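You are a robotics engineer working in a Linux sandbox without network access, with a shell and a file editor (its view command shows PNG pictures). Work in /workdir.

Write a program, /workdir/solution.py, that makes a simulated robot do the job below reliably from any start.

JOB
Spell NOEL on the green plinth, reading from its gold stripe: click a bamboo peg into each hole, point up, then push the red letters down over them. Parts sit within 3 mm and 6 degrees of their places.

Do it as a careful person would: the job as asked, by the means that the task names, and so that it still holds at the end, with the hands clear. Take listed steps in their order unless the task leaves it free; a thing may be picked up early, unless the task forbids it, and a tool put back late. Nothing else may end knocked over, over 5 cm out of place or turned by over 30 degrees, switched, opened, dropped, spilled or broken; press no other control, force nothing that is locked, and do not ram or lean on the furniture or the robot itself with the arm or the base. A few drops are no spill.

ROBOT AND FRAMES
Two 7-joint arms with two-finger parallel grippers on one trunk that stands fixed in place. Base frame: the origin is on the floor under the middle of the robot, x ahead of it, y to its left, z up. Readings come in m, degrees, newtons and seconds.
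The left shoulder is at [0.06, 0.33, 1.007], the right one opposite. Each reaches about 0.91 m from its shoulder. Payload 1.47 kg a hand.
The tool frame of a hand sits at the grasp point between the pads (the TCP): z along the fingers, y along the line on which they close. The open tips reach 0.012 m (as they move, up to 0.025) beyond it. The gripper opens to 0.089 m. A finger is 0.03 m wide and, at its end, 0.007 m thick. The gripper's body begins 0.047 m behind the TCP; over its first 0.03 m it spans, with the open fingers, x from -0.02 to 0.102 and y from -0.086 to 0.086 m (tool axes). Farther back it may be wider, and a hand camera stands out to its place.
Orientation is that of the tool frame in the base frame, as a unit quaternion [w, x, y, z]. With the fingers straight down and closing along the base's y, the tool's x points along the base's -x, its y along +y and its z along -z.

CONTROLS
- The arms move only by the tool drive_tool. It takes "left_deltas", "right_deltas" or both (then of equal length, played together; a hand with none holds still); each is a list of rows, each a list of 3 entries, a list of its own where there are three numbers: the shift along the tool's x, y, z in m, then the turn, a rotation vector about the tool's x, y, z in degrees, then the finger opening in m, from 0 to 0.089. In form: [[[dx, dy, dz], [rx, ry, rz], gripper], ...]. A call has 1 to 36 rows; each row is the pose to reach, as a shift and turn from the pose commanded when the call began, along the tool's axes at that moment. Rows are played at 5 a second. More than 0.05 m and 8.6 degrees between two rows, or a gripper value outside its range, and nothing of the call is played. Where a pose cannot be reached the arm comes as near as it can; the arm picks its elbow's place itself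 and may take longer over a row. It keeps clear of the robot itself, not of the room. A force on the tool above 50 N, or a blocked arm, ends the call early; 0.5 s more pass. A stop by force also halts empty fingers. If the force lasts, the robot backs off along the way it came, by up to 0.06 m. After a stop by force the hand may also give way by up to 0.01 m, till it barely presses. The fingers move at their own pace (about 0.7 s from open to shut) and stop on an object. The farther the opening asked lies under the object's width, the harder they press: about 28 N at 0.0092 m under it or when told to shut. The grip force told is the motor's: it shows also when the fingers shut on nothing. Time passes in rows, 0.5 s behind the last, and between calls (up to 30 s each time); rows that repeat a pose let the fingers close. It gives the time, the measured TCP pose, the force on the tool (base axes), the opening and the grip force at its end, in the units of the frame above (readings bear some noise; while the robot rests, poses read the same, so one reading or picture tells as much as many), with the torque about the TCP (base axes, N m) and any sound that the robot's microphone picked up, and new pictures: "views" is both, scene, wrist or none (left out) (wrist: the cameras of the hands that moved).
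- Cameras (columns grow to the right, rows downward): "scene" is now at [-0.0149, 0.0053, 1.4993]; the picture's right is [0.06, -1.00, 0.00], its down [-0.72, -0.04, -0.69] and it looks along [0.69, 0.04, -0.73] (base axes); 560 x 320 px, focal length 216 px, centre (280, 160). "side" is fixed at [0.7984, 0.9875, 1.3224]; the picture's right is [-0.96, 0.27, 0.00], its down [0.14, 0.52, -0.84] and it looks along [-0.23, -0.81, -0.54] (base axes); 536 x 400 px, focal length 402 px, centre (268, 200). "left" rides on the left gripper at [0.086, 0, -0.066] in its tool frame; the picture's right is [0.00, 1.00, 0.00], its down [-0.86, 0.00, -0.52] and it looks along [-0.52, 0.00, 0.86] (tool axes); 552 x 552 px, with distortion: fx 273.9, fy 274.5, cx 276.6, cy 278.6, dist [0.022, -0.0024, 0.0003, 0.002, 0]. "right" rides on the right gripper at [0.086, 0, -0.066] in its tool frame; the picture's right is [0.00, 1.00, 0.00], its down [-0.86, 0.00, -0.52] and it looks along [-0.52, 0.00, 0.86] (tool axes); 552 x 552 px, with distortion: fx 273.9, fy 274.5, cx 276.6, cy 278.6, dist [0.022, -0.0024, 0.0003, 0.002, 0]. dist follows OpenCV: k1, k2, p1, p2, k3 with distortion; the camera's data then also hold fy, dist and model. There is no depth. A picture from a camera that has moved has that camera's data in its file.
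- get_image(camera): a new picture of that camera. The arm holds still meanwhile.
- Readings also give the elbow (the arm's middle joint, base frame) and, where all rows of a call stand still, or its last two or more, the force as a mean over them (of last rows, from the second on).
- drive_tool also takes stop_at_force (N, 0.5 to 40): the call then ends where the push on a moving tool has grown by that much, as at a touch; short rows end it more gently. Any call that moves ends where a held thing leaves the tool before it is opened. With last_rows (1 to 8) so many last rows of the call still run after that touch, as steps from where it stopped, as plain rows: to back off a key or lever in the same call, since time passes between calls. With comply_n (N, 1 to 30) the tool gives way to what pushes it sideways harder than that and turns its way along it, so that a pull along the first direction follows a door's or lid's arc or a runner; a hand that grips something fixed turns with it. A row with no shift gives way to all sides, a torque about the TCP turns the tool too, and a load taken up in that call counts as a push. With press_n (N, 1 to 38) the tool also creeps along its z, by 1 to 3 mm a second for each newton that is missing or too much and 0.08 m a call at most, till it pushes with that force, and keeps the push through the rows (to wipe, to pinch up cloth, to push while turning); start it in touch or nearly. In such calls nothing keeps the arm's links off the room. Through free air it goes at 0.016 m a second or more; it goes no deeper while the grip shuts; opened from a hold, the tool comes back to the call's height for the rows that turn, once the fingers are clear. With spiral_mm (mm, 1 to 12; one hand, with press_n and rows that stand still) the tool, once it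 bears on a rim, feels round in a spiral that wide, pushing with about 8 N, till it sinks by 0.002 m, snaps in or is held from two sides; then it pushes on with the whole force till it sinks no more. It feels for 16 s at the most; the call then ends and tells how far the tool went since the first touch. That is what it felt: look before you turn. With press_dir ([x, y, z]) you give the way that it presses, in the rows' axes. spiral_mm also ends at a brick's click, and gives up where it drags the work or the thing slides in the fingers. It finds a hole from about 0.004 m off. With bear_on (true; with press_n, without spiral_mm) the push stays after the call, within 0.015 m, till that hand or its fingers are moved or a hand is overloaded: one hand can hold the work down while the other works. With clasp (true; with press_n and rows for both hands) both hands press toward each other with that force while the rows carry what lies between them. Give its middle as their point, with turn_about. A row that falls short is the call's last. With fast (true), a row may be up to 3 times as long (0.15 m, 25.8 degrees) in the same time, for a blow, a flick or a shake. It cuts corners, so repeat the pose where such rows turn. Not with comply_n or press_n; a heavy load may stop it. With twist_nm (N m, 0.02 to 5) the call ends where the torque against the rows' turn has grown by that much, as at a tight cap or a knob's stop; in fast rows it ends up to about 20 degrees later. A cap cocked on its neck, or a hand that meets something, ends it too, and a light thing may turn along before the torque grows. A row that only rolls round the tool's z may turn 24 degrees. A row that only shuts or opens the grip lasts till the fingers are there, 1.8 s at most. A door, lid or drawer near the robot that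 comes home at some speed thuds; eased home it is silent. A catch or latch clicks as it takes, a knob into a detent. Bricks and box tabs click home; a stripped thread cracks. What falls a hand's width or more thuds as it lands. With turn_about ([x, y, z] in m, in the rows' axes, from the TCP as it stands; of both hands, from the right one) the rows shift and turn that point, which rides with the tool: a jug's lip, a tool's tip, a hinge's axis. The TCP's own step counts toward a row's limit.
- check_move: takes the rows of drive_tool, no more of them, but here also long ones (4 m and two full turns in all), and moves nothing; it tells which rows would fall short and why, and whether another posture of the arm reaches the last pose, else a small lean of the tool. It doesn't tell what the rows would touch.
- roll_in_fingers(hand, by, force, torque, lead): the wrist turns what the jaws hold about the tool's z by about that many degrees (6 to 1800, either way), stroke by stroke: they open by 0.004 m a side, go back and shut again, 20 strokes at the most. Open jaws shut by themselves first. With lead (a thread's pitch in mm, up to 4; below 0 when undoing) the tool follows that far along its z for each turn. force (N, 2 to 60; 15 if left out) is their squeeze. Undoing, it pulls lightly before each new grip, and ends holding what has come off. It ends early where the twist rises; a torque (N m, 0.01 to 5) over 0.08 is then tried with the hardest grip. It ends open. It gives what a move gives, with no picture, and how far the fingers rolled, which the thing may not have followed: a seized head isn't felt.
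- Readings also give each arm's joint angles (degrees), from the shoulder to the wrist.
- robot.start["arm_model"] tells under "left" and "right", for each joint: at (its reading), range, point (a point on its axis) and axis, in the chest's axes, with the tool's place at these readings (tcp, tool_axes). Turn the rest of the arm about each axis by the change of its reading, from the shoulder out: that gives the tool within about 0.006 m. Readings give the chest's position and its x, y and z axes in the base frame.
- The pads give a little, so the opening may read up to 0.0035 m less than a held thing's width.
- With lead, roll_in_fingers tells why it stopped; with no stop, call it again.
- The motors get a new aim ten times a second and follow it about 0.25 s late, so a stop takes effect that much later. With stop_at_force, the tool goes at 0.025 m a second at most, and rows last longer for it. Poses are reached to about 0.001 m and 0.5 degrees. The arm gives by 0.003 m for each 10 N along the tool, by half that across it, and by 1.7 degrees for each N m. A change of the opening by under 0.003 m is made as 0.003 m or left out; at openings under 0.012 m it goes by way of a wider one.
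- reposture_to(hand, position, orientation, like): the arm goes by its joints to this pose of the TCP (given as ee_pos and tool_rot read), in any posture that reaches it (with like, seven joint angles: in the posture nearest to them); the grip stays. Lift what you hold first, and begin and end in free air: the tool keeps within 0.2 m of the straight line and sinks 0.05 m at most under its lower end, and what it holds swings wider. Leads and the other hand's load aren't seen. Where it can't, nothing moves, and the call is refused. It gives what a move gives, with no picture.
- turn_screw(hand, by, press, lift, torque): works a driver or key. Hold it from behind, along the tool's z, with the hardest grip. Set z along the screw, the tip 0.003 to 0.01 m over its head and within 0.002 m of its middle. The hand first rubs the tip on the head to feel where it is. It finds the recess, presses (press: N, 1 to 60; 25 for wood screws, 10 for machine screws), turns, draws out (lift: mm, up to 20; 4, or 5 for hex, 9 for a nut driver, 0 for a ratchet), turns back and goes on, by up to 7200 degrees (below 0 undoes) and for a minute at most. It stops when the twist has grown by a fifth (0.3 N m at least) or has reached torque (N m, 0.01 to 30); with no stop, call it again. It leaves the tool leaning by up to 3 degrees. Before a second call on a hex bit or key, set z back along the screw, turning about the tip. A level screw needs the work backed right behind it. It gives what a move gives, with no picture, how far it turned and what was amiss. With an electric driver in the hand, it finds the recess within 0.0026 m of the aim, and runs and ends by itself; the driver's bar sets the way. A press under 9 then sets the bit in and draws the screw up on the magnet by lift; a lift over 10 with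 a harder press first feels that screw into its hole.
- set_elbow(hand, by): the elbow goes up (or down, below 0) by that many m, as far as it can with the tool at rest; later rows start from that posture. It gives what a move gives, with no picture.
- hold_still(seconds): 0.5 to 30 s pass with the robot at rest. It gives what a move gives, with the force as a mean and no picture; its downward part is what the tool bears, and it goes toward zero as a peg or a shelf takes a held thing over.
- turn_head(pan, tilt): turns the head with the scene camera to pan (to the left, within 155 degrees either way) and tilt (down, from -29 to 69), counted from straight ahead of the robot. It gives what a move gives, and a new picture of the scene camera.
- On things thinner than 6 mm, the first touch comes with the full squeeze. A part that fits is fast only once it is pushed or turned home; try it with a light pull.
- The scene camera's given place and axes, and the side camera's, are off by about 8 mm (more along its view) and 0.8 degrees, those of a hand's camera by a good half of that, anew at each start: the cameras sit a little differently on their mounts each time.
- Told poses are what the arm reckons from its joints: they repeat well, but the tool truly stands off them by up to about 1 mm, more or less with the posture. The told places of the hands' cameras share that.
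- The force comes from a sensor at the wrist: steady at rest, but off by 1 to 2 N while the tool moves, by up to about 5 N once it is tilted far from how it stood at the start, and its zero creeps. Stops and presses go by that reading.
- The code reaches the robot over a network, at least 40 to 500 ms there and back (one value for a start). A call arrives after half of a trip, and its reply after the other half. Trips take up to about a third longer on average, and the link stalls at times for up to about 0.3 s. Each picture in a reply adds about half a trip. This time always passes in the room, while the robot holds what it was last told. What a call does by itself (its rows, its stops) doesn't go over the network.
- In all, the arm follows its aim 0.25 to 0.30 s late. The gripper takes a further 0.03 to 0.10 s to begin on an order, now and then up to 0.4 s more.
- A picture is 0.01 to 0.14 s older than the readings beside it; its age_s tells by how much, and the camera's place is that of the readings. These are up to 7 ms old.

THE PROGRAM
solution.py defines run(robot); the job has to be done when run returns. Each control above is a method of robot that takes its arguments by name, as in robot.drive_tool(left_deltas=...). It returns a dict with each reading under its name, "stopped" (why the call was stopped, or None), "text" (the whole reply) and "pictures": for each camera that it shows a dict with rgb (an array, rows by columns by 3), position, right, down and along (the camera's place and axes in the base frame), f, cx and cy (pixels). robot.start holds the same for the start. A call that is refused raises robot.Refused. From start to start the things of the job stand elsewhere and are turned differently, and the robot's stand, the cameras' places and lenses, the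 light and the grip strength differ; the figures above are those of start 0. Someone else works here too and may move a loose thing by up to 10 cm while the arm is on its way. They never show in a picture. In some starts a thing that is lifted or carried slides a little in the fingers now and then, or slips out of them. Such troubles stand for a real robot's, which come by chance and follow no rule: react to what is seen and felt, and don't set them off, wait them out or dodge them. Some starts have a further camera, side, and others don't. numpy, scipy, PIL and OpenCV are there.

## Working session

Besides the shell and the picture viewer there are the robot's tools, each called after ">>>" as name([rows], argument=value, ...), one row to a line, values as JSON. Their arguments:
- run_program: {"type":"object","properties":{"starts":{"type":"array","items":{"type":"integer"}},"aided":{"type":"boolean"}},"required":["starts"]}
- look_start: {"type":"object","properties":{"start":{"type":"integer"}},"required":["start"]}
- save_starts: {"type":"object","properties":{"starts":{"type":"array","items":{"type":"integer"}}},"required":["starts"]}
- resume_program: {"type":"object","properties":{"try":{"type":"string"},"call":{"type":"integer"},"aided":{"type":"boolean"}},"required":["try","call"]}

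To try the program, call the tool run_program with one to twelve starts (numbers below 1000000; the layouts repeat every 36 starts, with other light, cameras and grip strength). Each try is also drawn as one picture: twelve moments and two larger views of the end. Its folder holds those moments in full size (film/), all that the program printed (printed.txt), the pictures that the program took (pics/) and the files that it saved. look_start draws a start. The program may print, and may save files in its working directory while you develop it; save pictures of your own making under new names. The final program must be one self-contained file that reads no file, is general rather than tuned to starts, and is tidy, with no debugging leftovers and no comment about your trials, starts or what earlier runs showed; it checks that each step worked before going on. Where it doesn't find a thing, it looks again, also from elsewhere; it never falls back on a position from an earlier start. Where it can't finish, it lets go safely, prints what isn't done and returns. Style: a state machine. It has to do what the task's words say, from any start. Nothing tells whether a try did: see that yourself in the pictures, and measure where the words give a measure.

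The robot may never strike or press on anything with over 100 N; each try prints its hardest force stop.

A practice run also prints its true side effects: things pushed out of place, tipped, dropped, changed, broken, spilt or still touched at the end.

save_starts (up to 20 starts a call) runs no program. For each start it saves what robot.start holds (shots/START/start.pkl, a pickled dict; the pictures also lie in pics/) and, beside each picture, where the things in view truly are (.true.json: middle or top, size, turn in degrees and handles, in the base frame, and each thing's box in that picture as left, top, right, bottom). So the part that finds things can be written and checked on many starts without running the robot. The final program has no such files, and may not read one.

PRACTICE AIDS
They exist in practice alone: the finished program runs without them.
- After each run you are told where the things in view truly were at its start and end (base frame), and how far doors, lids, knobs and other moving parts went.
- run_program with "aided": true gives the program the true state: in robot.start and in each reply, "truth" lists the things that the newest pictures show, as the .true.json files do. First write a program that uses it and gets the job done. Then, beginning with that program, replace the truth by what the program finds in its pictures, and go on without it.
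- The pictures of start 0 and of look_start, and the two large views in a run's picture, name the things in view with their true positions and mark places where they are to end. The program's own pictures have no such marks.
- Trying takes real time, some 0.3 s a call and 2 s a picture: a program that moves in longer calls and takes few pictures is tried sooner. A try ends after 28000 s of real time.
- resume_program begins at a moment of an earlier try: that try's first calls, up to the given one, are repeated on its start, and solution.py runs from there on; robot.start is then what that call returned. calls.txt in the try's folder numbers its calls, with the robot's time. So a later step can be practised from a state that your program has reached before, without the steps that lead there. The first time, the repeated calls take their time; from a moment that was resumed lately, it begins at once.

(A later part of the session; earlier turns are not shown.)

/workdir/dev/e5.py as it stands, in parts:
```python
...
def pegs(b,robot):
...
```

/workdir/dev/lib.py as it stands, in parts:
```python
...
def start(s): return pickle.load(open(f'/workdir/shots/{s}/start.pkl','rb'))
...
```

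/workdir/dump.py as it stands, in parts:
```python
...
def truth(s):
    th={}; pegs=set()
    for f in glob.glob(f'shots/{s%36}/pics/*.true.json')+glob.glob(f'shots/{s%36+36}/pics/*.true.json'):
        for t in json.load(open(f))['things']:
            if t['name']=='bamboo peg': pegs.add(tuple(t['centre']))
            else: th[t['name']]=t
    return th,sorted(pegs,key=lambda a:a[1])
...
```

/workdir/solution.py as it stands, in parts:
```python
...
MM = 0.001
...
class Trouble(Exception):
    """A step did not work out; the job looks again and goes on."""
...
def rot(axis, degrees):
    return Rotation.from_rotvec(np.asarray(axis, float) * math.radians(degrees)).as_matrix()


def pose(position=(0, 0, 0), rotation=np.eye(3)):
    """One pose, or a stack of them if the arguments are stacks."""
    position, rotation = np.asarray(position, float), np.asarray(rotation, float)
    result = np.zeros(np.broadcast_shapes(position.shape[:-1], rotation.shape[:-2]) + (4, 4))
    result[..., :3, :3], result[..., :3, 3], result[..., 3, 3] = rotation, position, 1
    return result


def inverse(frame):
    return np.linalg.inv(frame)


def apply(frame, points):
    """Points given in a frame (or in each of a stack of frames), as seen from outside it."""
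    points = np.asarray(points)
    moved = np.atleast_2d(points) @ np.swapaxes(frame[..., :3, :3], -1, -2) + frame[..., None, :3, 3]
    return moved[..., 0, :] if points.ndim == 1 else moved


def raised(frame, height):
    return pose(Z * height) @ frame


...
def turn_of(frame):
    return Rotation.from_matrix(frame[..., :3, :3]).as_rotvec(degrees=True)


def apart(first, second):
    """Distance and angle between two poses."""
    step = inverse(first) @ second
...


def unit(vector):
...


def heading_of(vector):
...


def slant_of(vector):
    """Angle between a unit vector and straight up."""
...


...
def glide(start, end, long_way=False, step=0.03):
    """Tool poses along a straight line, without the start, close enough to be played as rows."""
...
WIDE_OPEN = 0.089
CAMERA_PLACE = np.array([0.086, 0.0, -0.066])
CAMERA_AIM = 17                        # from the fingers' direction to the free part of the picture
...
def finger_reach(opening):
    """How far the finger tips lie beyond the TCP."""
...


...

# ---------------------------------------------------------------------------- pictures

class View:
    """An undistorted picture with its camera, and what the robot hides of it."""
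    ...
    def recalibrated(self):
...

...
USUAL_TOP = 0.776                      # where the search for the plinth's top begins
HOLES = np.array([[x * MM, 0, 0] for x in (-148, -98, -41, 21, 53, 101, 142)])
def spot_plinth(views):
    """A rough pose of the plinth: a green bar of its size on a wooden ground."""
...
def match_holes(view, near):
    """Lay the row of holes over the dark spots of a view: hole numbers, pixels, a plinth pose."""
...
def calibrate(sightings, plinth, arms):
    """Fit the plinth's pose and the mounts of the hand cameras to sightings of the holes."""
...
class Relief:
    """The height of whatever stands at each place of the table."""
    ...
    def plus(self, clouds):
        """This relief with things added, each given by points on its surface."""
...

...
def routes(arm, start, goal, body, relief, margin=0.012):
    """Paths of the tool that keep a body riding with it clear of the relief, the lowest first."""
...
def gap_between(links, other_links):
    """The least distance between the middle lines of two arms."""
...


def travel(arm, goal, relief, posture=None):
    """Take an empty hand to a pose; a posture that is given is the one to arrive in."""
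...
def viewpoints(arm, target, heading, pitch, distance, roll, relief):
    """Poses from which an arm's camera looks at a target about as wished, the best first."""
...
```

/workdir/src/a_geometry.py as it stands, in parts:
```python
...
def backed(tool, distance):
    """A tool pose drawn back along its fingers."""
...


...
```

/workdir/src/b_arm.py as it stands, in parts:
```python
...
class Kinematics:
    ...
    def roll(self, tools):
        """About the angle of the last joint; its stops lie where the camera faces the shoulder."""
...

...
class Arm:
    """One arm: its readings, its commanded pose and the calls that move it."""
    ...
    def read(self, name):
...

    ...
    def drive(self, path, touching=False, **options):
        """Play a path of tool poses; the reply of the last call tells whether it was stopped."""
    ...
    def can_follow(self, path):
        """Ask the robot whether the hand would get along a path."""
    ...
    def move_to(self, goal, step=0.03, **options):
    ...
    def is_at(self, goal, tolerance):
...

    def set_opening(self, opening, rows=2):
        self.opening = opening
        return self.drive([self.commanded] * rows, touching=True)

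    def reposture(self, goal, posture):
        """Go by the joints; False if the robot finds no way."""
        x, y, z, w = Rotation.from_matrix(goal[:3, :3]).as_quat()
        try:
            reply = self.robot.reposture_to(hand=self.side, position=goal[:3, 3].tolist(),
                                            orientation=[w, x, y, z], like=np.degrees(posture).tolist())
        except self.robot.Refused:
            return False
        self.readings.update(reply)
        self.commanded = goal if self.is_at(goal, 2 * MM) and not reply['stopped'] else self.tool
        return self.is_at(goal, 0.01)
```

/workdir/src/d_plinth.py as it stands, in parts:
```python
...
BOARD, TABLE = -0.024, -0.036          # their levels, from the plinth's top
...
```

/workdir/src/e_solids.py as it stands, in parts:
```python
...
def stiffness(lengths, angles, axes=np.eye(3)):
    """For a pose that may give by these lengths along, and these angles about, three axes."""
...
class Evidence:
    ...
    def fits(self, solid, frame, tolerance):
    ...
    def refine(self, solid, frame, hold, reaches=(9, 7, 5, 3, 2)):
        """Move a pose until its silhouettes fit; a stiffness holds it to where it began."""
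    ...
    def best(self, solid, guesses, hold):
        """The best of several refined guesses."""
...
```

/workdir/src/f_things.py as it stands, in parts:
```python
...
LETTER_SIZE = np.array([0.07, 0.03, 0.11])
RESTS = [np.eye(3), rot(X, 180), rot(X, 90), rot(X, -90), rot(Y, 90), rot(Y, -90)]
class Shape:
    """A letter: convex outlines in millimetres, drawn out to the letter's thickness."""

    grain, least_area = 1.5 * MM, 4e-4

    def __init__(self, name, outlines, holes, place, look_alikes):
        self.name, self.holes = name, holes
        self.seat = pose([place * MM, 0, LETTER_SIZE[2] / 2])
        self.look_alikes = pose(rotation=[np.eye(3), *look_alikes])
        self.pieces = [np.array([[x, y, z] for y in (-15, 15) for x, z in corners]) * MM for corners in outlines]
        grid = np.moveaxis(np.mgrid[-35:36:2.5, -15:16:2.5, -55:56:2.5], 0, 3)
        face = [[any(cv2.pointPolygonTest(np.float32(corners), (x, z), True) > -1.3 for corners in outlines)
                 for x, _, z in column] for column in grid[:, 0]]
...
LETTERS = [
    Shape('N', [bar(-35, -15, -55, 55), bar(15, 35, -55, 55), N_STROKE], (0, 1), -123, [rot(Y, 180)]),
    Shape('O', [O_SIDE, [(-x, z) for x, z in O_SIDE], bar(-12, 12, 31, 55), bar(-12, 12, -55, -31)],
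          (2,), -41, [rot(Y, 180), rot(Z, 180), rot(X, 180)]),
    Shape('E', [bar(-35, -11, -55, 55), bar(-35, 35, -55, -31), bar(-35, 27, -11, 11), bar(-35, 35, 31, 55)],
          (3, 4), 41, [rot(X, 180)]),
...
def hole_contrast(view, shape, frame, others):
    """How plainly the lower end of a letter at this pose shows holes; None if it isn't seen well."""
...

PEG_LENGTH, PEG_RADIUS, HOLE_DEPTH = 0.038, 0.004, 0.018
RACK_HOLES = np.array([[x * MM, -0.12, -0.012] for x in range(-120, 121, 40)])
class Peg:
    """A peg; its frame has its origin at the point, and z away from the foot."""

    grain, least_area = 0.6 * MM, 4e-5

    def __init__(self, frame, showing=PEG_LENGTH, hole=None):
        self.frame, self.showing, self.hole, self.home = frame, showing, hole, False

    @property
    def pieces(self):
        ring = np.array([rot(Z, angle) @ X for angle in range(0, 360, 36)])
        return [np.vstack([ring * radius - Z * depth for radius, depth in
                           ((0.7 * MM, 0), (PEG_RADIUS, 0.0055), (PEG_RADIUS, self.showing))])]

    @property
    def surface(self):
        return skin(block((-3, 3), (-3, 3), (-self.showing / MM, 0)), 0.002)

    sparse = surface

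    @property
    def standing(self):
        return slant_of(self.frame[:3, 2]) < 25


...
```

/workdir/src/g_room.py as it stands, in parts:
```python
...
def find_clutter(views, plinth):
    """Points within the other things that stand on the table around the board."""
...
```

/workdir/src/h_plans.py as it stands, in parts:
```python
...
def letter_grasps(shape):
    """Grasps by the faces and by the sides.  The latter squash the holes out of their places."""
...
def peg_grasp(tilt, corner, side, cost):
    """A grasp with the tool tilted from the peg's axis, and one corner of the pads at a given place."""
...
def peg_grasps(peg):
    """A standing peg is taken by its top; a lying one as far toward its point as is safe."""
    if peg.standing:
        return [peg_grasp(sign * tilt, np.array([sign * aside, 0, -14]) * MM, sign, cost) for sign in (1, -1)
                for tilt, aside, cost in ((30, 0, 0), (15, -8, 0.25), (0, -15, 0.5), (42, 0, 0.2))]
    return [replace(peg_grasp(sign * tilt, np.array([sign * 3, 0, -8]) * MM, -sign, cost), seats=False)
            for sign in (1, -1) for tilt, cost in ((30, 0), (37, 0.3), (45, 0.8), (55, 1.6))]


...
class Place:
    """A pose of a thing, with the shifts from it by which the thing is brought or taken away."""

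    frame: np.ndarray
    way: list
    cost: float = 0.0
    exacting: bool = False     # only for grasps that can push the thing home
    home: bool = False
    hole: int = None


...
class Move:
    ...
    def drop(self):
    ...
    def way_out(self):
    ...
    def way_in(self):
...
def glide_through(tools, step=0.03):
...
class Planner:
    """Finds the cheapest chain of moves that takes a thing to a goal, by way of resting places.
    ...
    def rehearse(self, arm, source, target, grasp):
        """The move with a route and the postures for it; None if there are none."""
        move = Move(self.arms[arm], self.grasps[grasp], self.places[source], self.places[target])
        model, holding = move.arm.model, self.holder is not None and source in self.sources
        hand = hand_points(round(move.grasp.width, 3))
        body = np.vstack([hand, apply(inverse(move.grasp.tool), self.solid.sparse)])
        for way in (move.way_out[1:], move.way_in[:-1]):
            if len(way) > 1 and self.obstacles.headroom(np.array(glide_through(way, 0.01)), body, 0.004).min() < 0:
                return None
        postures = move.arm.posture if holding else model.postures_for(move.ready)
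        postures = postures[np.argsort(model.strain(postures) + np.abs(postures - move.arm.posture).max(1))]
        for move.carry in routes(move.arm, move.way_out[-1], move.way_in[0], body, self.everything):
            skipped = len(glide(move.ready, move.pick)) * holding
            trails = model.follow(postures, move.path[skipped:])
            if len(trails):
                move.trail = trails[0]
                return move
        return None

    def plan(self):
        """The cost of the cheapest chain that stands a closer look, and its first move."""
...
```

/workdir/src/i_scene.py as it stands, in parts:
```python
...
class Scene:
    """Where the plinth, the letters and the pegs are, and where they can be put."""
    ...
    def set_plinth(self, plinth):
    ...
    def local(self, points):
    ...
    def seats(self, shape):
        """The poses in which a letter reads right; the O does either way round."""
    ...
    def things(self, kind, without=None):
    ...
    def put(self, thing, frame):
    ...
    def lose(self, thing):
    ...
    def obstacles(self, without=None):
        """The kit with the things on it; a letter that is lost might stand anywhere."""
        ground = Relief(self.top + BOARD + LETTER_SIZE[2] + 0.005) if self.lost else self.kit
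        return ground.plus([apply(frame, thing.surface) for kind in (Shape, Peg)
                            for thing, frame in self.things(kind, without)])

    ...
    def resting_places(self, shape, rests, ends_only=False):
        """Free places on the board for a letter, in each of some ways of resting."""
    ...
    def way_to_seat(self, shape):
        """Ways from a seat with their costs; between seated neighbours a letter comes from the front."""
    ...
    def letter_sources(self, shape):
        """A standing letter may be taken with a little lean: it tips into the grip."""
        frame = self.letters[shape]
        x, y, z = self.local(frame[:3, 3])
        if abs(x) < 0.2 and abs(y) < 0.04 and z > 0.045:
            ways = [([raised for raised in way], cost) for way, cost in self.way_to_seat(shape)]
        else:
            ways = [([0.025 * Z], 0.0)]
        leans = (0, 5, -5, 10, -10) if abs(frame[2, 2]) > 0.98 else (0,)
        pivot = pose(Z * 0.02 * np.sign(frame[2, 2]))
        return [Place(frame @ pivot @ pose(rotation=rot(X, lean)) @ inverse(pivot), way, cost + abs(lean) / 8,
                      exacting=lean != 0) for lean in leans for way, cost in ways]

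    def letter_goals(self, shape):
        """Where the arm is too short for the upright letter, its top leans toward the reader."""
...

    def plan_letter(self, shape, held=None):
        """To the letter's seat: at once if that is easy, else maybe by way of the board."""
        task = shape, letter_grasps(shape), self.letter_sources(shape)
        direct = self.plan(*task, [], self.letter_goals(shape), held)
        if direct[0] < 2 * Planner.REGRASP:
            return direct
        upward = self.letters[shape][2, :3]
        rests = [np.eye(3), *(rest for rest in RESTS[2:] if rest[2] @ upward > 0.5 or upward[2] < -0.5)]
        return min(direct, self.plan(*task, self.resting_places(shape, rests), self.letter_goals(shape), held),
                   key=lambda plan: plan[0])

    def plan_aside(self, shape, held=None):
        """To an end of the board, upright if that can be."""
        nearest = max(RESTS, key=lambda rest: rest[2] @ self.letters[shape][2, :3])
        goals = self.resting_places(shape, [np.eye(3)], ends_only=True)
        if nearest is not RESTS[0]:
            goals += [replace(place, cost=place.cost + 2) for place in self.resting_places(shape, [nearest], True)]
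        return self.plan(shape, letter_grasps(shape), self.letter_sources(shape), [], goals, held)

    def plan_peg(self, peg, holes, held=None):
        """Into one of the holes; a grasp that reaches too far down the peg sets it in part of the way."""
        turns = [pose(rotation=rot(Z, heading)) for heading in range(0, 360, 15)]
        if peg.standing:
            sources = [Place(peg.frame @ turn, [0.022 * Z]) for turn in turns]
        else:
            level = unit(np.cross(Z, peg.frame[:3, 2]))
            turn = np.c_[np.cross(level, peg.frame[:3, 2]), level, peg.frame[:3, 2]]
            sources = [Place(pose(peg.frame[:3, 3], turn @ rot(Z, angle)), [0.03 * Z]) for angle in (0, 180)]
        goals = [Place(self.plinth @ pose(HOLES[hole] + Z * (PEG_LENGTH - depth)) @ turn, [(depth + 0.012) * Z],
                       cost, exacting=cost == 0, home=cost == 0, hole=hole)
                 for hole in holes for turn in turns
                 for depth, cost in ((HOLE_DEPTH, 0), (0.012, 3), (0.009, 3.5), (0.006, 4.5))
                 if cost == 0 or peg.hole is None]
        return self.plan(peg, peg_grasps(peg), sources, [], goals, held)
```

```bash
cd /workdir; python - <<'E'
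p='/workdir/src/h_plans.py'; s=open(p).read()
s=s.replace('''        for move.carry in routes(move.arm, move.way_out[-1], move.way_in[0], body, self.everything):
''','''        start, end = move.way_out[-1], move.way_in[0]
        near = apart(start, end)[0] < 3 * MM and apart(start, end)[1] < 3
        for move.carry in [glide(start, end)] if near else routes(move.arm, start, end, body, self.everything):
''')
s=s.replace('''    home: bool = False
    hole: int = None
''','''    home: bool = False
    hole: int = None           # for a peg, the hole that it goes into
''')
open(p,'w').write(s)
p='/workdir/src/i_scene.py'; s=open(p).read()
s=s.replace("ways = [([raised for raised in way], cost) for way, cost in self.way_to_seat(shape)]","ways = self.way_to_seat(shape)")
old=s[s.index('    def plan_peg('):]
new='''    def in_hole(self, hole, depth=HOLE_DEPTH):
        """The pose of a peg that stands so deep in a hole."""
        return self.plinth @ pose(HOLES[hole] + Z * (PEG_LENGTH - depth))

    def plan_peg(self, peg, holes, held=None):
        """Into one of the holes; a grasp that reaches too far down the peg sets it in part of the way."""
        turns = [pose(rotation=rot(Z, heading)) for heading in range(0, 360, 15)]
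        if peg.hole is not None:
            up = (peg.frame[2, 3] - self.in_hole(peg.hole)[2, 3]) * Z
            sources = [Place(pose(up) @ self.in_hole(peg.hole) @ turn, []) for turn in turns]
            goals = [Place(self.in_hole(peg.hole) @ turn, [up], home=True, hole=peg.hole) for turn in turns]
            return self.plan(peg, peg_grasps(peg), sources, [], goals, held)
        if peg.standing:
            sources = [Place(peg.frame @ turn, [0.022 * Z]) for turn in turns]
        else:
            level = unit(np.cross(Z, peg.frame[:3, 2]))
            turn = np.c_[np.cross(level, peg.frame[:3, 2]), level, peg.frame[:3, 2]]
            sources = [Place(pose(peg.frame[:3, 3], turn @ rot(Z, angle)), [0.03 * Z]) for angle in (0, 180)]
        goals = [Place(self.in_hole(hole, depth) @ turn, [(depth + 0.012) * Z], cost, home=cost == 0, hole=hole)
                 for hole in holes for turn in turns
                 for depth, cost in ((HOLE_DEPTH, 0), (0.012, 3), (0.009, 3.5), (0.006, 4.5))]
        return self.plan(peg, peg_grasps(peg), sources, [], goals, held)


class Eyes:
    """Takes pictures, and puts the hand cameras where they are needed."""

    ELBOW_ROOM = 0.23

    def __init__(self, robot, readings, scene):
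        self.robot, self.readings, self.scene, self.arms = robot, readings, scene, scene.arms
        self.views = []                         # the pictures since anything last moved

    def other(self, arm):
        return self.arms[arm is self.arms[0]]

    def nearer_arm(self, target):
        return min(self.arms, key=lambda arm: np.linalg.norm(arm.model.shoulder - target))

    def picture(self, arm):
        self.readings.update(self.robot.get_image(camera=arm.side))
        self.views.append(View(self.readings['pictures'][arm.side], self.arms, arm))
        return self.views[-1]

    def go_to_view(self, arm, target, heading, pitch, distance, roll=None, keep_off=()):
        """Aim a camera at a target from about this direction, clear of some postures of the other arm."""
        relief = self.scene.relief()
        for tool, posture in itertools.islice(viewpoints(arm, target, heading, pitch, distance, roll, relief), 4):
            links = arm.model.links(posture)
            if all(gap_between(links, chain) > self.ELBOW_ROOM for chain in keep_off):
                if not keep_off and gap_between(links, self.other(arm).links) < self.ELBOW_ROOM + 0.05:
                    self.park(self.other(arm))
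                try:
                    arm.open_to(WIDE_OPEN)
                    travel(arm, tool, relief, posture)
                    return True
                except Trouble:
                    continue
        return False

    def look(self, arm, target, heading, pitch, distance, roll=None):
        """A picture of a target, or None; the heading counts outward from the shoulder's line to it."""
        heading = heading_of(target - arm.model.shoulder) + arm.outward * heading
        if self.go_to_view(arm, target, heading, pitch, distance, roll and roll * arm.outward):
            return self.picture(arm)
        return None

    def park(self, arm):
        """Draw a hand back to its own side, with its camera on the table."""
        middle = self.scene.plinth[:3, 3] if self.scene.plinth is not None else np.array([0.7, 0.0, USUAL_TOP])
        sight = middle - [0.27, middle[1] + 0.42 * arm.outward, 1.08]
        if not self.go_to_view(arm, middle, heading_of(sight), 35, np.linalg.norm(sight), 0,
                               keep_off=[self.other(arm).links[:2]]):
            raise Trouble(f'the {arm.side} hand cannot be drawn back')

    def post_observer(self, move):
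        """Put the idle hand out of a move's way, and if possible where it sees the move's end."""
        arm, target = self.other(move.arm), move.target.frame[:3, 3]
        chains = [move.arm.links, *(move.arm.model.links(posture) for posture in move.trail[::2])]
        sight = target - apply(arm.tool, CAMERA_PLACE)
        aimed = unit(sight) @ arm.tool[:3, :3] @ rot(Y, -CAMERA_AIM)[:, 2] > 0.87 and np.linalg.norm(sight) < 0.5
        if aimed and arm.width > 0.08 and min(gap_between(arm.links, chain) for chain in chains) > self.ELBOW_ROOM:
            return
        middle = (target + self.scene.plinth[:3, 3]) / 2 if move.target.hole is not None else target
        for heading, pitch, distance in ((40, 25, 0.33), (55, 25, 0.4), (55, 30, 0.5), (60, 30, 0.65)):
            if self.go_to_view(arm, middle, -arm.outward * heading, pitch, distance, keep_off=chains):
                return
        self.park(arm)
'''
s=s.replace(old,new)
open(p,'w').write(s)
p='/workdir/src/b_arm.py'; s=open(p).read()
old=s[s.index('    def set_opening'):s.index('    def reposture')]
new='''    def open_to(self, opening):
        if opening != self.opening:
            self.opening = opening
            self.drive([self.commanded] * 2, touching=True)

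'''
s=s.replace(old,new)
open(p,'w').write(s)
p='/workdir/src/h_plans.py'; s=open(p).read()
s=s.replace('''    return [replace(peg_grasp(sign * tilt, np.array([sign * 3, 0, -8]) * MM, -sign, cost), seats=False)
''','''    return [peg_grasp(sign * tilt, np.array([sign * 3, 0, -8]) * MM, -sign, cost)
''')
open(p,'w').write(s)
E
cat > src/j_job.py <<'E'
# ---------------------------------------------------------------------------- the job

State = enum.Enum('State', '''FIND_PLINTH SURVEY CHOOSE FIND_LETTERS CHECK_ENDS FIND_PEGS APPROACH GRIP CARRY
                              CHECK_GRIP PRESS_PEG PUSH_LETTER SET_DOWN LET_GO INSPECT_PEGS INSPECT_SIGN
                              RECOVER FINISH DONE''')


class Job:
    """The state machine: each state is the method of its name, and gives the next state."""

    MOST_TROUBLES, MOST_MOVES = 25, 45

    def __init__(self, robot):
        self.robot, self.readings = robot, dict(robot.start)
        self.arms = [Arm(robot, self.readings, side) for side in ('left', 'right')]
        self.scene = Scene(self.arms)
        self.eyes = Eyes(robot, self.readings, self.scene)
        self.thing = self.move = None           # what is being moved, and how
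        self.holding = self.pegs_inspected = False
        self.unsure_ends = set()                # letters that may be the other way up
        self.tries = collections.Counter()

    def run(self):
        state = State.FIND_PLINTH
        while state is not State.DONE:
            try:
                state = getattr(self, state.name.lower())()
            except (Trouble, self.robot.Refused) as trouble:
                print(f'{state.name}: {trouble}')
                state = State.RECOVER if self.may_try('trouble', self.MOST_TROUBLES) else State.FINISH

    def may_try(self, what, limit):
        self.tries[what] += 1
        return self.tries[what] <= limit

    # ------------------------------------------------------------------------ looking

    def find_plinth(self):
        """Find the plinth roughly: in the first pictures, else with the hands aside and the head turned."""
        if not self.may_try(State.FIND_PLINTH, 5):
            return State.FINISH
        pictures = self.robot.start['pictures']
        if self.tries[State.FIND_PLINTH] > 1:
            for arm in self.arms:
                self.eyes.park(arm)
            pan = (0, 25, -25, 0)[self.tries[State.FIND_PLINTH] - 2]
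            self.readings.update(self.robot.turn_head(pan=pan, tilt=45))
            views = [View(self.readings['pictures']['scene'], self.arms), *map(self.eyes.picture, self.arms)]
        else:
            views = [View(pictures['scene'], self.arms), *(View(pictures[a.side], self.arms, a) for a in self.arms)]
        plinth = spot_plinth(views)
        if plinth is None:
            return State.FIND_PLINTH
        self.scene.set_plinth(plinth)
        return State.SURVEY

    def survey(self):
        """Look all over the table with both hands; the holes give the plinth's pose and the cameras' mounts."""
        scene, eyes, sightings = self.scene, self.eyes, []
        for arm in self.arms:
            for aside, *aim in ((0, -45, 45, 0.32, 0), (0, 0, 70, 0.24, -70), (0, 20, 70, 0.24, -170),
                                (0, 50, 45, 0.32, -170), (0.3, 40, 40, 0.32), (0.31, -40, 40, 0.32)):
                view = eyes.look(arm, apply(scene.plinth, [-arm.outward * aside, -0.04, 0]), *aim)
                match = view and match_holes(view, scene.plinth)
                if match:
                    sightings.append((view, *match[:2]))
                    if len(sightings) == 1:
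                        scene.set_plinth(match[2])
            if sum(view.carrier is arm for view, _, _ in sightings) < 2:
                print(f'The {arm.side} camera does not find the holes.')
                return State.FIND_PLINTH
        plinth, residual = calibrate(sightings, scene.plinth, self.arms)
        if residual > 0.4:
            print('The sightings of the holes do not agree.')
            return State.FIND_PLINTH
        for view in eyes.views:
            view.recalibrated()
        scene.set_plinth(plinth)
        scene.clutter = Relief(0.0).plus([find_clutter(eyes.views, plinth)])
        self.spot_rack_pegs()
        return State.CHOOSE

    def spot_rack_pegs(self):
        for slot in RACK_HOLES:
            peg = Peg(self.scene.plinth @ pose(slot + Z * RACK_SHOWING), RACK_SHOWING)
            if all(apart(peg.frame, other.frame)[0] > 0.01 for other in self.scene.pegs) \
                    and self.peg_height(peg, self.eyes.views) is not None:
                self.scene.pegs.append(peg)

    def peg_height(self, peg, views):
        """By how much a standing peg is higher than thought; None if the views don't show it."""
        evidence = self.scene.evidence(views, peg)
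        frame = evidence.refine(peg, peg.frame, stiffness((2 * MM, 2 * MM, 6 * MM), (0.5, 0.5, 0.5)))
        return frame[2, 3] - peg.frame[2, 3] if evidence.fits(peg, frame, 0.35) else None

    def look_around(self, target, distance, round_):
        """Three pictures of a place; each round takes them from other sides."""
        arm = self.eyes.nearer_arm(target)
        for heading, pitch in ((-60, 40), (0, 70), (60, 40)) if round_ % 2 else ((-100, 55), (0, 35), (100, 55)):
            self.eyes.look(arm, target, heading, pitch, distance)

    def sweep(self, round_):
        """A place to search: the middle of the board first, then farther out on both sides."""
        return apply(self.scene.plinth, [(0, -0.3, 0.3, -0.5, 0.5)[round_ % 5], -0.05, BOARD])

    def find_letters(self):
        """Find the lost letters in the pictures at hand, or take more."""
        scene, middle = self.scene, self.scene.plinth[:3, 3]
        sure, doubtful = {}, {}
        if len(self.eyes.views) >= 3:
            sure, doubtful = find_letters(self.eyes.views, list(scene.lost), scene.things(Shape),
                                          middle + [-0.25, -0.65, TABLE], middle + [0.28, 0.65, 0.14], scene.top)
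        for shape, frame in sure.items():
            scene.put(shape, frame)
            self.tries[shape, 'search'] = 0
            if len(shape.look_alikes) > 1 and not self.settle_ends(shape, self.eyes.views):
                if abs(frame[2, 2]) > 0.9:
                    scene.put(shape, max(frame @ shape.look_alikes, key=lambda turned: turned[2, 2]))
                else:
                    self.unsure_ends.add(shape)
        for shape, last_seen in list(scene.lost.items())[:1]:
            if not self.may_try((shape, 'search'), 9):
                print(f'The {shape.name} cannot be found.')
                del scene.lost[shape]
                break
            round_ = self.tries[shape, 'search']
            if shape in doubtful and round_ % 3:
                self.look_around(doubtful[shape][:3, 3], 0.24, round_)
            else:
                self.look_around(last_seen if round_ == 1 and last_seen is not None else self.sweep(round_), 0.3, round_)
        return State.CHOOSE

    def settle_ends(self, shape, views):
        """Turn a letter's pose the way round in which its holes are at its foot; False if no end was seen."""
        ways = self.scene.letters[shape] @ shape.look_alikes[:2]
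        lead, others = 0.0, self.scene.things(Shape, shape)
        for view, (sign, frame) in itertools.product(views, zip((1, -1), ways)):
            contrast = hole_contrast(view, shape, frame, others)
            lead += 0 if contrast is None else sign * (contrast - 0.3)
        if abs(lead) > 0.1:
            self.scene.put(shape, ways[int(lead < 0)])
        return abs(lead) > 0.1

    def check_ends(self):
        """Look at the ends of a letter that reads the same both ways up."""
        shape = self.unsure_ends.pop()
        if shape not in self.scene.letters:
            return State.CHOOSE
        ways = self.scene.letters[shape] @ shape.look_alikes[:2]
        arm, views = self.eyes.nearer_arm(ways[0, :3, 3]), []
        ways = sorted(ways, key=lambda frame: -frame[:3, 2] @ unit(frame[:3, 3] - arm.model.shoulder))
        for (turn, distance), frame in itertools.product(((0, 0.17), (25, 0.14), (-25, 0.2)), ways):
            end = apply(frame, -Z * LETTER_SIZE[2] / 2)
            pitch = max(slant_of(frame[:3, 2]) - 90, 30)
            if self.eyes.go_to_view(arm, end, heading_of(frame[:3, 2]) + turn, pitch, distance):
                views.append(self.eyes.picture(arm))
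                if not self.measure_letter(shape, views[-1:], AT_REST) or self.settle_ends(shape, views):
                    break
        return State.CHOOSE

    def measure_letter(self, shape, views, hold):
        """Bring a letter's pose up to date; if the views show that it has gone, it is lost."""
        evidence = self.scene.evidence(views, shape)
        frame = evidence.refine(shape, self.scene.letters[shape], hold)
        misfit = evidence.misfit(shape, frame)
        if misfit is not None and misfit > 0.08:
            print(f'The {shape.name} is not where it was.')
            self.scene.lose(shape)
            self.eyes.views = list(views)
            return False
        if misfit is not None:
            self.scene.put(shape, frame)
        return True

    def letters_stay(self, views):
        """Whether all letters that the views show are still about where they were."""
        for shape, frame in self.scene.things(Shape, self.thing):
            misfit = self.scene.evidence(views, shape).misfit(shape, frame)
            if misfit is not None and misfit > 0.4:
                print(f'The {shape.name} has been moved.')
                self.scene.lose(shape)
                self.eyes.views = list(views)
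        return not self.scene.lost

    def find_pegs(self):
        raise NotImplementedError

    def inspect_pegs(self):
        """See from two sides that each peg stands in its hole, and all the way down."""
        scene, target = self.scene, apply(self.scene.plinth, Z * 0.01)
        views = [view for arm in self.arms if (view := self.eyes.look(arm, target, -15, 25, 0.28))]
        covered = [hole for shape in scene.seated for hole in shape.holes]
        for peg in [peg for peg in scene.pegs if peg.hole not in covered]:
            height = self.peg_height(peg, views)
            if height is not None and height > 2.5 * MM and self.may_try(('press', peg.hole), 3):
                print(f'The peg in hole {peg.hole + 1} stands proud.')
                peg.frame, peg.showing, peg.home = raised(peg.frame, height), peg.showing + height, False
        self.pegs_inspected = True
        self.letters_stay(views)
        return State.CHOOSE

    def is_seated(self, shape):
        distance, angle = np.min(apart(self.scene.letters[shape], np.array(self.scene.seats(shape))), axis=1)
        return distance < 3 * MM and angle < 4

    def inspect_sign(self):
        """See from two sides that each letter sits in its place."""
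        scene, target = self.scene, apply(self.scene.plinth, Z * 0.05)
        views = [view for arm in self.arms if (view := self.eyes.look(arm, target, -10, 25, 0.3))]
        seated = set(scene.seated)
        for shape in seated:
            if self.measure_letter(shape, views, ANYHOW) and not self.is_seated(shape):
                print(f'The {shape.name} does not sit right.')
                scene.seated.remove(shape)
        return State.FINISH if scene.seated == seated else State.CHOOSE

    # ------------------------------------------------------------------------ deciding

    def choose(self):
        """What is unknown comes first, then the pegs, then the letters."""
        scene = self.scene
        self.thing = self.move = None
        if scene.lost:
            return State.FIND_LETTERS
        if self.unsure_ends:
            return State.CHECK_ENDS
        if len(scene.pegs) < len(HOLES):
            return State.FIND_PEGS
        if not all(peg.home for peg in scene.pegs):
            plans = itertools.chain(self.peg_plans(), self.clearing_plans())
        elif not self.pegs_inspected:
            return State.INSPECT_PEGS
        elif scene.seated != set(scene.letters):
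            plans = self.letter_plans()
        else:
            return State.INSPECT_SIGN
        self.thing, self.move = next((plan for plan in plans if plan[1]), (None, None))
        return State.APPROACH if self.move and self.may_try('move', self.MOST_MOVES) else State.FINISH

    def peg_plans(self):
        """Loose pegs go to the open holes in the same order along the plinth, or else to any of them."""
        scene = self.scene
        for peg in scene.pegs:
            if peg.hole is not None and not peg.home:
                yield peg, scene.plan_peg(peg, [peg.hole])[1]
        loose = sorted((peg for peg in scene.pegs if peg.hole is None), key=lambda peg: scene.local(peg.frame[:3, 3])[0])
        for peg, hole in zip(loose, scene.open_holes):
            yield peg, scene.plan_peg(peg, [hole])[1]
        for peg in loose:
            yield peg, scene.plan_peg(peg, scene.open_holes)[1]

    def clearing_plans(self):
        """Letters that are in the way of the pegs go aside, the nearest first."""
        scene = self.scene
        wanted = [peg.frame[:3, 3] for peg in scene.pegs if not peg.home]
        wanted += [scene.in_hole(hole)[:3, 3] for hole in scene.open_holes]
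        gaps = {shape: np.linalg.norm(frame[:3, 3] - wanted, axis=1).min()
                for shape, frame in scene.letters.items() if shape not in scene.seated}
        for shape in sorted(gaps, key=gaps.get):
            if gaps[shape] < 0.2 and self.may_try((shape, 'aside'), 3):
                yield shape, scene.plan_aside(shape)[1]

    def letter_plans(self):
        """The letter that is easiest to seat comes first."""
        scene = self.scene
        for shape in set(scene.letters) - scene.seated:
            if self.is_seated(shape):
                scene.seated.add(shape)
        loose = [shape for shape in LETTERS if shape in scene.letters and shape not in scene.seated]
        for staging in (False, True):
            plans = [(*scene.plan_letter(shape, staging), shape) for shape in loose]
            for cost, move, shape in sorted(plans, key=lambda plan: plan[0]):
                if staging or cost < 2 * Planner.REGRASP:
                    yield shape, move

    def replan_in_hand(self, grasp):
        """Go on with the thing as it now sits in the fingers."""
        scene, thing, held = self.scene, self.thing, (self.move.arm, grasp)
        scene.put(thing, self.move.arm.commanded @ inverse(grasp.tool))
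        if isinstance(thing, Peg):
            move = scene.plan_peg(thing, [self.move.target.hole], held)[1] \
                or scene.plan_peg(thing, scene.open_holes, held)[1]
        else:
            move = self.pegs_inspected and scene.plan_letter(thing, True, held)[1] or scene.plan_aside(thing, held)[1]
        if not move:
            raise Trouble('there is no way on with the thing in the hand')
        self.move = move
        self.eyes.post_observer(move)
        return State.CARRY

    # ------------------------------------------------------------------------ moving things

    def blame(self, tool):
        self.scene.blamed.append((self.move.arm, tool))

    def approach(self):
        """Bring the open hand before the thing, and see that the thing is still there."""
        scene, move, arm, thing = self.scene, self.move, self.move.arm, self.thing
        self.eyes.post_observer(move)
        arm.open_to(move.grasp.opening)
        try:
            travel(arm, move.ready, scene.relief(), move.trail[0])
        except Trouble:
            self.blame(move.pick)
            raise
        views = [self.eyes.picture(arm)]
        if not self.letters_stay(views):
            return State.CHOOSE
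        if isinstance(thing, Shape):
            before = scene.letters[thing]
            if not self.measure_letter(thing, views, AT_REST):
                return State.CHOOSE
            distance, angle = apart(before, scene.letters[thing])
            if distance > 6 * MM or angle > 6:
                return State.CHOOSE
            move.source = replace(move.source, frame=scene.letters[thing] @ inverse(before) @ move.source.frame)
        if not arm.can_follow(move.path):
            self.blame(move.drop)
            return State.CHOOSE
        return State.GRIP

    def grip(self):
        """Reach around the thing and shut the fingers."""
        move, arm = self.move, self.move.arm
        self.eyes.views = []
        try:
            arm.move(glide_through([arm.commanded, move.ready, move.pick], 0.01), stop_at_force=6)
            arm.open_to(0.0)
            if not self.has_hold():
                raise Trouble(f'the fingers shut to {arm.width / MM:.0f} mm')
        except Trouble:
            self.blame(move.pick)
            arm.open_to(move.grasp.opening)
            arm.move_to(backed(arm.commanded, move.grasp.run_up))
            self.scene.lose(self.thing)
            raise
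        self.holding = True
        if isinstance(self.thing, Peg) and self.thing.hole is not None:
            return State.PRESS_PEG
        return State.CARRY

    def has_hold(self):
        grasp = self.move.grasp
        return 0.6 * grasp.width < self.move.arm.width < grasp.span + 2 * MM

    def carry(self):
        """Take the thing to where it is checked before it is put in its place."""
        move = self.move
        if isinstance(self.thing, Peg):
            self.thing.showing = PEG_LENGTH
        move.arm.move([*glide_through(move.way_out, 0.01), *move.carry])
        return State.CHECK_GRIP

    def measure_slip(self):
        """How the held thing has slid and turned between the pads, as a pose in the tool's frame."""
        arm, grasp, thing = self.move.arm, self.move.grasp, self.thing
        if not self.has_hold():
            raise Trouble('the thing has left the fingers')
        evidence = self.scene.evidence([self.eyes.picture(each) for each in self.arms], thing)
        self.eyes.views = []
        tool = arm.tool
        held = np.diag([1, min(arm.width / grasp.span, 1), 1, 1]) @ inverse(grasp.tool)
        hold = stiffness((0.02, MM, 0.02), (0.7, 25, 0.7), tool[:3, :3])
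        frame = evidence.refine(thing, tool @ held, hold)
        if not evidence.fits(thing, frame, thing.tolerance / 2):
            pivot = pose(Z * (finger_reach(arm.width) - 0.012))
            slips = [pivot @ pose(np.array([x, 0, z]) * thing.grain, rot(Y, angle)) @ inverse(pivot)
                     for angle in (0, -20, 20, -45, 45, -80, 80) for x, z in ((0, 0), (0, 12), (12, 0), (-12, 0))]
            frame = evidence.best(thing, [frame, *(tool @ slips @ held)], hold)
        if not evidence.fits(thing, frame, thing.tolerance):
            print('The thing in the hand is not seen well.')
            return np.eye(4)
        slip = inverse(tool) @ frame @ inverse(held)
        return pose(slip[:3, 3] * [1, 0, 1], rot(Y, turn_of(slip)[1]))

    def slipped_grasp(self):
        """The grasp as it is now, if it differs enough from the planned one to matter."""
        grasp = self.move.grasp
        tool = grasp.tool @ inverse(self.measure_slip())
        foot, (shift, angle) = self.thing.foot, self.thing.slack
        moved = np.linalg.norm(apply(inverse(tool), foot) - apply(inverse(grasp.tool), foot))
        if moved < shift and apart(tool, grasp.tool)[1] < angle:
            return None
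        print(f'The thing has moved by {moved / MM:.0f} mm in the fingers.')
        return replace(grasp, tool=tool)

    def check_grip(self):
        """See how the thing sits in the fingers, and plan anew if it has slid."""
        move, grasp = self.move, self.slipped_grasp()
        if (grasp or not move.arm.is_at(move.way_in[0], 6 * MM)) and self.may_try((self.tries['move'], 'replan'), 5):
            return self.replan_in_hand(grasp or move.grasp)
        if isinstance(self.thing, Peg):
            return State.PRESS_PEG
        return State.PUSH_LETTER if move.target.home else State.SET_DOWN

    def press_peg(self):
        """Feel the peg into its hole, and press until it clicks."""
        move, arm, peg = self.move, self.move.arm, self.thing
        if peg.hole is None:
            arm.move_to(raised(move.way_in[0], -0.01), step=0.005)
        reply = arm.drive([arm.commanded] * 16, press_n=20 if move.target.home else 9, spiral_mm=4,
                          press_dir=(-arm.commanded[2, :3]).tolist())
        peg.home = 'snap' in str(reply.get('heard'))
        depth = PEG_LENGTH + self.scene.top - move.target.frame[2, 3] + move.drop[2, 3] - arm.tool[2, 3]
        if not peg.home and peg.hole is None and (depth < 4 * MM or self.slipped_grasp()):
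            print('The peg has not gone into its hole.')
            arm.move_to(raised(arm.commanded, depth + 0.012), step=0.005)
            return State.CHECK_GRIP
        depth = HOLE_DEPTH if peg.home else min(depth, HOLE_DEPTH)
        if peg.hole is not None and (depth > HOLE_DEPTH - MM or not self.may_try(('press', peg.hole), 3)):
            peg.home = True
        peg.hole, peg.frame, peg.showing = move.target.hole, self.scene.in_hole(move.target.hole, depth), PEG_LENGTH - depth
        self.pegs_inspected = False
        return State.LET_GO

    def push_letter(self):
        """Push the letter down over its pegs, until it meets the plinth."""
        move, arm = self.move, self.move.arm
        if len(move.way_in) > 2:
            arm.move(glide_through(move.way_in[:-1], 0.02))
        arm.drive(glide(arm.commanded, raised(move.drop, -3 * MM), step=0.004), touching=True, stop_at_force=12)
        if arm.tool[2, 3] - move.drop[2, 3] > 0.011:
            self.blame(move.drop)
            arm.move(glide_through([arm.commanded, *move.way_in[-2::-1]], 0.01))
            if not self.may_try((self.thing, 'push'), 1):
                self.tries[self.thing, 'push'], self.pegs_inspected = 0, False
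                self.unsure_ends.update([self.thing] * (len(self.thing.look_alikes) > 1))
            print(f'The {self.thing.name} does not go down over its pegs.')
            return self.replan_in_hand(self.slipped_grasp() or move.grasp)
        self.scene.put(self.thing, min(self.scene.seats(self.thing), key=lambda seat: apart(seat, move.target.frame)[1]))
        return State.LET_GO

    def set_down(self):
        """Lower the letter until it rests on the board."""
        move = self.move
        move.arm.drive(glide(move.arm.commanded, raised(move.drop, -MM), step=0.004), touching=True, stop_at_force=4)
        self.scene.put(self.thing, move.target.frame)
        return State.LET_GO

    def let_go(self):
        """Open, draw back, and see how a letter has come to rest."""
        move, arm, thing = self.move, self.move.arm, self.thing
        arm.open_to(move.grasp.opening)
        self.holding = False
        arm.move_to(backed(arm.commanded, move.grasp.run_up), step=0.015)
        if isinstance(thing, Shape):
            views = [self.eyes.picture(each) for each in self.arms]
            if self.measure_letter(thing, views, ANYHOW if move.target.home else AT_REST) and self.is_seated(thing):
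                self.scene.seated.add(thing)
            self.letters_stay(views)
        return State.CHOOSE

    # ------------------------------------------------------------------------ when things go wrong

    def recover(self):
        """Go on with what is still in the hand; what has left it has to be found again."""
        if self.holding and self.has_hold() and self.may_try((self.tries['move'], 'recover'), 3):
            self.blame(self.move.drop)
            return self.replan_in_hand(self.slipped_grasp() or self.move.grasp)
        self.empty_hand()
        return State.CHOOSE

    def empty_hand(self):
        """Lower what is in the hand until it touches something, and let go there."""
        if self.holding:
            arm, grasp = self.move.arm, self.move.grasp
            self.holding = False
            self.scene.put(self.thing, arm.tool @ inverse(grasp.tool))
            self.scene.lose(self.thing)
            self.eyes.views = []
            if self.has_hold():
                floor = raised(arm.commanded, self.scene.top + TABLE - arm.commanded[2, 3])
                arm.drive(glide(arm.commanded, floor, step=0.005), touching=True, stop_at_force=3)
                arm.open_to(grasp.opening)
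                arm.move_to(backed(arm.commanded, grasp.run_up))

    def finish(self):
        """Take the hands clear, and tell what isn't done."""
        for step in (self.empty_hand, *(functools.partial(self.eyes.park, arm) for arm in self.arms)):
            try:
                step()
            except (Trouble, self.robot.Refused) as trouble:
                print(f'FINISH: {trouble}')
        filled = [peg.hole for peg in self.scene.pegs if peg.home]
        undone = [f'no peg is clicked into hole {hole + 1}' for hole in range(len(HOLES)) if hole not in filled]
        undone += [f'the {shape.name} is not on its pegs' for shape in LETTERS if shape not in self.scene.seated]
        print('Not done: ' + '; '.join(undone) + '.' if undone else 'NOEL stands on its pegs.')
        return State.DONE


def run(robot):
    Job(robot).run()
E
python - <<'E'
p='/workdir/src/f_things.py'; s=open(p).read()
s=s.replace('''    grain, least_area = 1.5 * MM, 4e-4
''','''    grain, least_area, tolerance = 1.5 * MM, 4e-4, 0.08
    foot, slack = -Z * LETTER_SIZE[2] / 2, (3 * MM, 3)
''')
s=s.replace('''    grain, least_area = 0.6 * MM, 4e-5
''','''    grain, least_area, tolerance = 0.6 * MM, 4e-5, 0.3
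    foot, slack = -Z * PEG_LENGTH, (2.5 * MM, 5)
''')
s=s.replace("PEG_LENGTH, PEG_RADIUS, HOLE_DEPTH = 0.038, 0.004, 0.018","PEG_LENGTH, PEG_RADIUS, HOLE_DEPTH, RACK_SHOWING = 0.038, 0.004, 0.018, 0.026")
open(p,'w').write(s)
p='/workdir/src/i_scene.py'; s=open(p).read()
old=s[s.index('    def plan_letter('):s.index('    def plan_aside(')]
new='''    def plan_letter(self, shape, staging, held=None):
        """To the letter's seat; with `staging`, by way of the board if that is easier."""
        upward = self.letters[shape][2, :3]
        rests = [np.eye(3), *(rest for rest in RESTS[2:] if rest[2] @ upward > 0.5 or upward[2] < -0.5)]
        stages = self.resting_places(shape, rests) if staging else []
        return self.plan(shape, letter_grasps(shape), self.letter_sources(shape), stages, self.letter_goals(shape), held)

'''
s=s.replace(old,new)
s=s.replace('''        ground = Relief(self.top + BOARD + LETTER_SIZE[2] + 0.005) if self.lost else self.kit
''','''        top = USUAL_TOP if self.plinth is None else self.top
        ground = Relief(top + BOARD + LETTER_SIZE[2] + 0.005) if self.lost else self.kit
''')
open(p,'w').write(s)
E
cat > dev/harness.py <<'E'


# ======================================================================== DEV HARNESS
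import builtins, pickle, time, traceback, zlib, sys
class Tape:
    def __init__(s, robot, log):
        s.robot, s.start, s.Refused, s.log = robot, robot.start, robot.Refused, log
        s.f = open('tape.pkl', 'wb'); s.keep('start', {}, robot.start); s.n = 0; s.truth = {}; s.pegs = []; s.note(robot.start)
    def keep(s, name, args, reply):
        pickle.dump((name, args, reply), s.f); s.f.flush()
    def note(s, r):
        for t in r.get('truth') or []:
            s.truth[t['name']] = t
        if r.get('truth'): s.pegs = [t for t in r['truth'] if t['name'] == 'bamboo peg']
    def __getattr__(s, name):
        def call(**args):
            s.n += 1
            try: r = getattr(s.robot, name)(**args)
            except s.robot.Refused as e:
                s.keep(name, args, str(e)); s.log(f'    [{s.n}] {name} REFUSED {e}'); raise
            s.keep(name, args, r); s.note(r)
            extra = {k: r[k] for k in r if k in ('stopped', 'heard') and r[k] or 'went since' in k or 'fall short' in k}
            if extra or name == 'reposture_to': s.log(f'    [{s.n}] {name} {extra}')
            return r
        return call
def instrument(job, tape, log):
    mm = lambda v: (np.asarray(v) * 1e3).round(1).tolist()
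    def versus(thing, frame):
        if isinstance(thing, Shape):
            t = tape.truth.get('tall letter ' + thing.name.lower())
            return t and f"err {mm(frame[:3, 3] - t['centre'])} yaw {heading_of(frame[:3, 0]):.0f}/{t['yaw']} tilt {slant_of(frame[:3, 2]):.0f}/{t['tilt']}"
        c = apply(frame, -Z * .019)
        if tape.pegs:
            t = min(tape.pegs, key=lambda t: np.linalg.norm(c - t['centre']))
            return f"err {mm(c - t['centre'])} tilt {slant_of(frame[:3, 2]):.0f}/{t['tilt']}"
    for st in State:
        if st is State.DONE: continue
        def wrap(f, st=st):
            def g():
                t0, n = time.process_time(), tape.n
                log(f"{job.readings['time_s']:.0f}s [{n}] {st.name}")
                nxt = f(); m = job.move; cpu = time.process_time() - t0
                if cpu > 3: log(f'    cpu {cpu:.1f}')
                if st is State.SURVEY: log('    plinth', mm(job.scene.plinth[:3, 3]), heading_of(job.scene.plinth[:3, 0]).round(2), 'pegs', len(job.scene.pegs), tape.truth.get('sign plinth', {}).get('centre'))
                if st in (State.FIND_LETTERS, State.CHECK_ENDS, State.INSPECT_SIGN):
                    for k, fr in job.scene.letters.items(): log('   ', k.name, mm(job.scene.local(fr[:3, 3])), versus(k, fr))
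                if st is State.LET_GO and job.thing in job.scene.letters:
                    fr = job.scene.letters[job.thing]; log('    after', mm(apply(inverse(job.scene.plinth @ job.thing.seat), fr[:3, 3])), versus(job.thing, fr), job.thing in job.scene.seated)
                if st is State.APPROACH and job.thing in job.scene.letters: log('    pre', versus(job.thing, job.scene.letters[job.thing]))
                if st in (State.PRESS_PEG, State.PUSH_LETTER, State.SET_DOWN): log('    off', mm(m.arm.tool[:3, 3] - m.drop[:3, 3]), m.arm.read('contact_force'), 'w', mm(m.arm.width))
                if st is State.GRIP: log('    w', mm(m.arm.width))
                if m and (st is State.CHOOSE or nxt is State.CARRY and st is not State.GRIP):
                    d = lambda T: '%d/%d' % (slant_of(-T[:3, 2]), m.arm.model.roll(T))
                    log(f"    MOVE {getattr(job.thing, 'name', 'peg')} {m.arm.side} {'' if m.grasp.seats else 'W '}{d(m.pick)} > {d(m.drop)} from {mm(job.scene.local(m.source.frame[:3, 3]))} to {mm(job.scene.local(m.target.frame[:3, 3]))} lean {slant_of(m.target.frame[:3, 2]):.0f} rows {len(m.carry)}")
                return nxt
            return g
        setattr(job, st.name.lower(), wrap(getattr(job, st.name.lower())))
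    slip0, height0 = job.measure_slip, job.peg_height
    def slip():
        s = slip0(); m = job.move; fr = m.arm.tool @ s @ inverse(m.grasp.tool); nom = m.arm.tool @ inverse(m.grasp.tool)
        log('    slip foot', mm(apply(fr, job.thing.foot) - apply(nom, job.thing.foot)), 'angle %.1f' % turn_of(s)[1], 'fit', versus(job.thing, fr), 'nominal', versus(job.thing, nom)); return s
    def height(peg, views):
        h = height0(peg, views); log('    peg height', h if h is None else mm(h), versus(peg, peg.frame)); return h
    job.measure_slip, job.peg_height = slip, height
def run(robot):
    global print
    out = open('log.txt', 'w'); said = []
    def log(*a): builtins.print(*a, file=out, flush=True)
    def print(*a): log('  !!', *a); said.append(' '.join(map(str, a))[:110])
    tape = Tape(robot, log); job = Job(tape); instrument(job, tape, log)
    try: job.run()
    except Exception: log(traceback.format_exc()); said.append(traceback.format_exc()[-300:])
    builtins.print(f"t={job.readings['time_s']:.0f} calls={tape.n}", ' | '.join(said[-8:]))
E
cat > build.sh <<'E'
#!/bin/bash
# usage: build.sh [dev]
cd /workdir; cat src/*.py > solution.py; [ "$1" = dev ] && cat dev/harness.py $2 >> solution.py
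mkdir -p backup; cp solution.py backup/$(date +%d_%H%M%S).py; python -m py_compile solution.py && wc -l solution.py
E
chmod +x build.sh; ./build.sh dev; python -m pyflakes solution.py 2>&1 | head
```

```text
2164 solution.py
python3.13: No module named pyflakes
```

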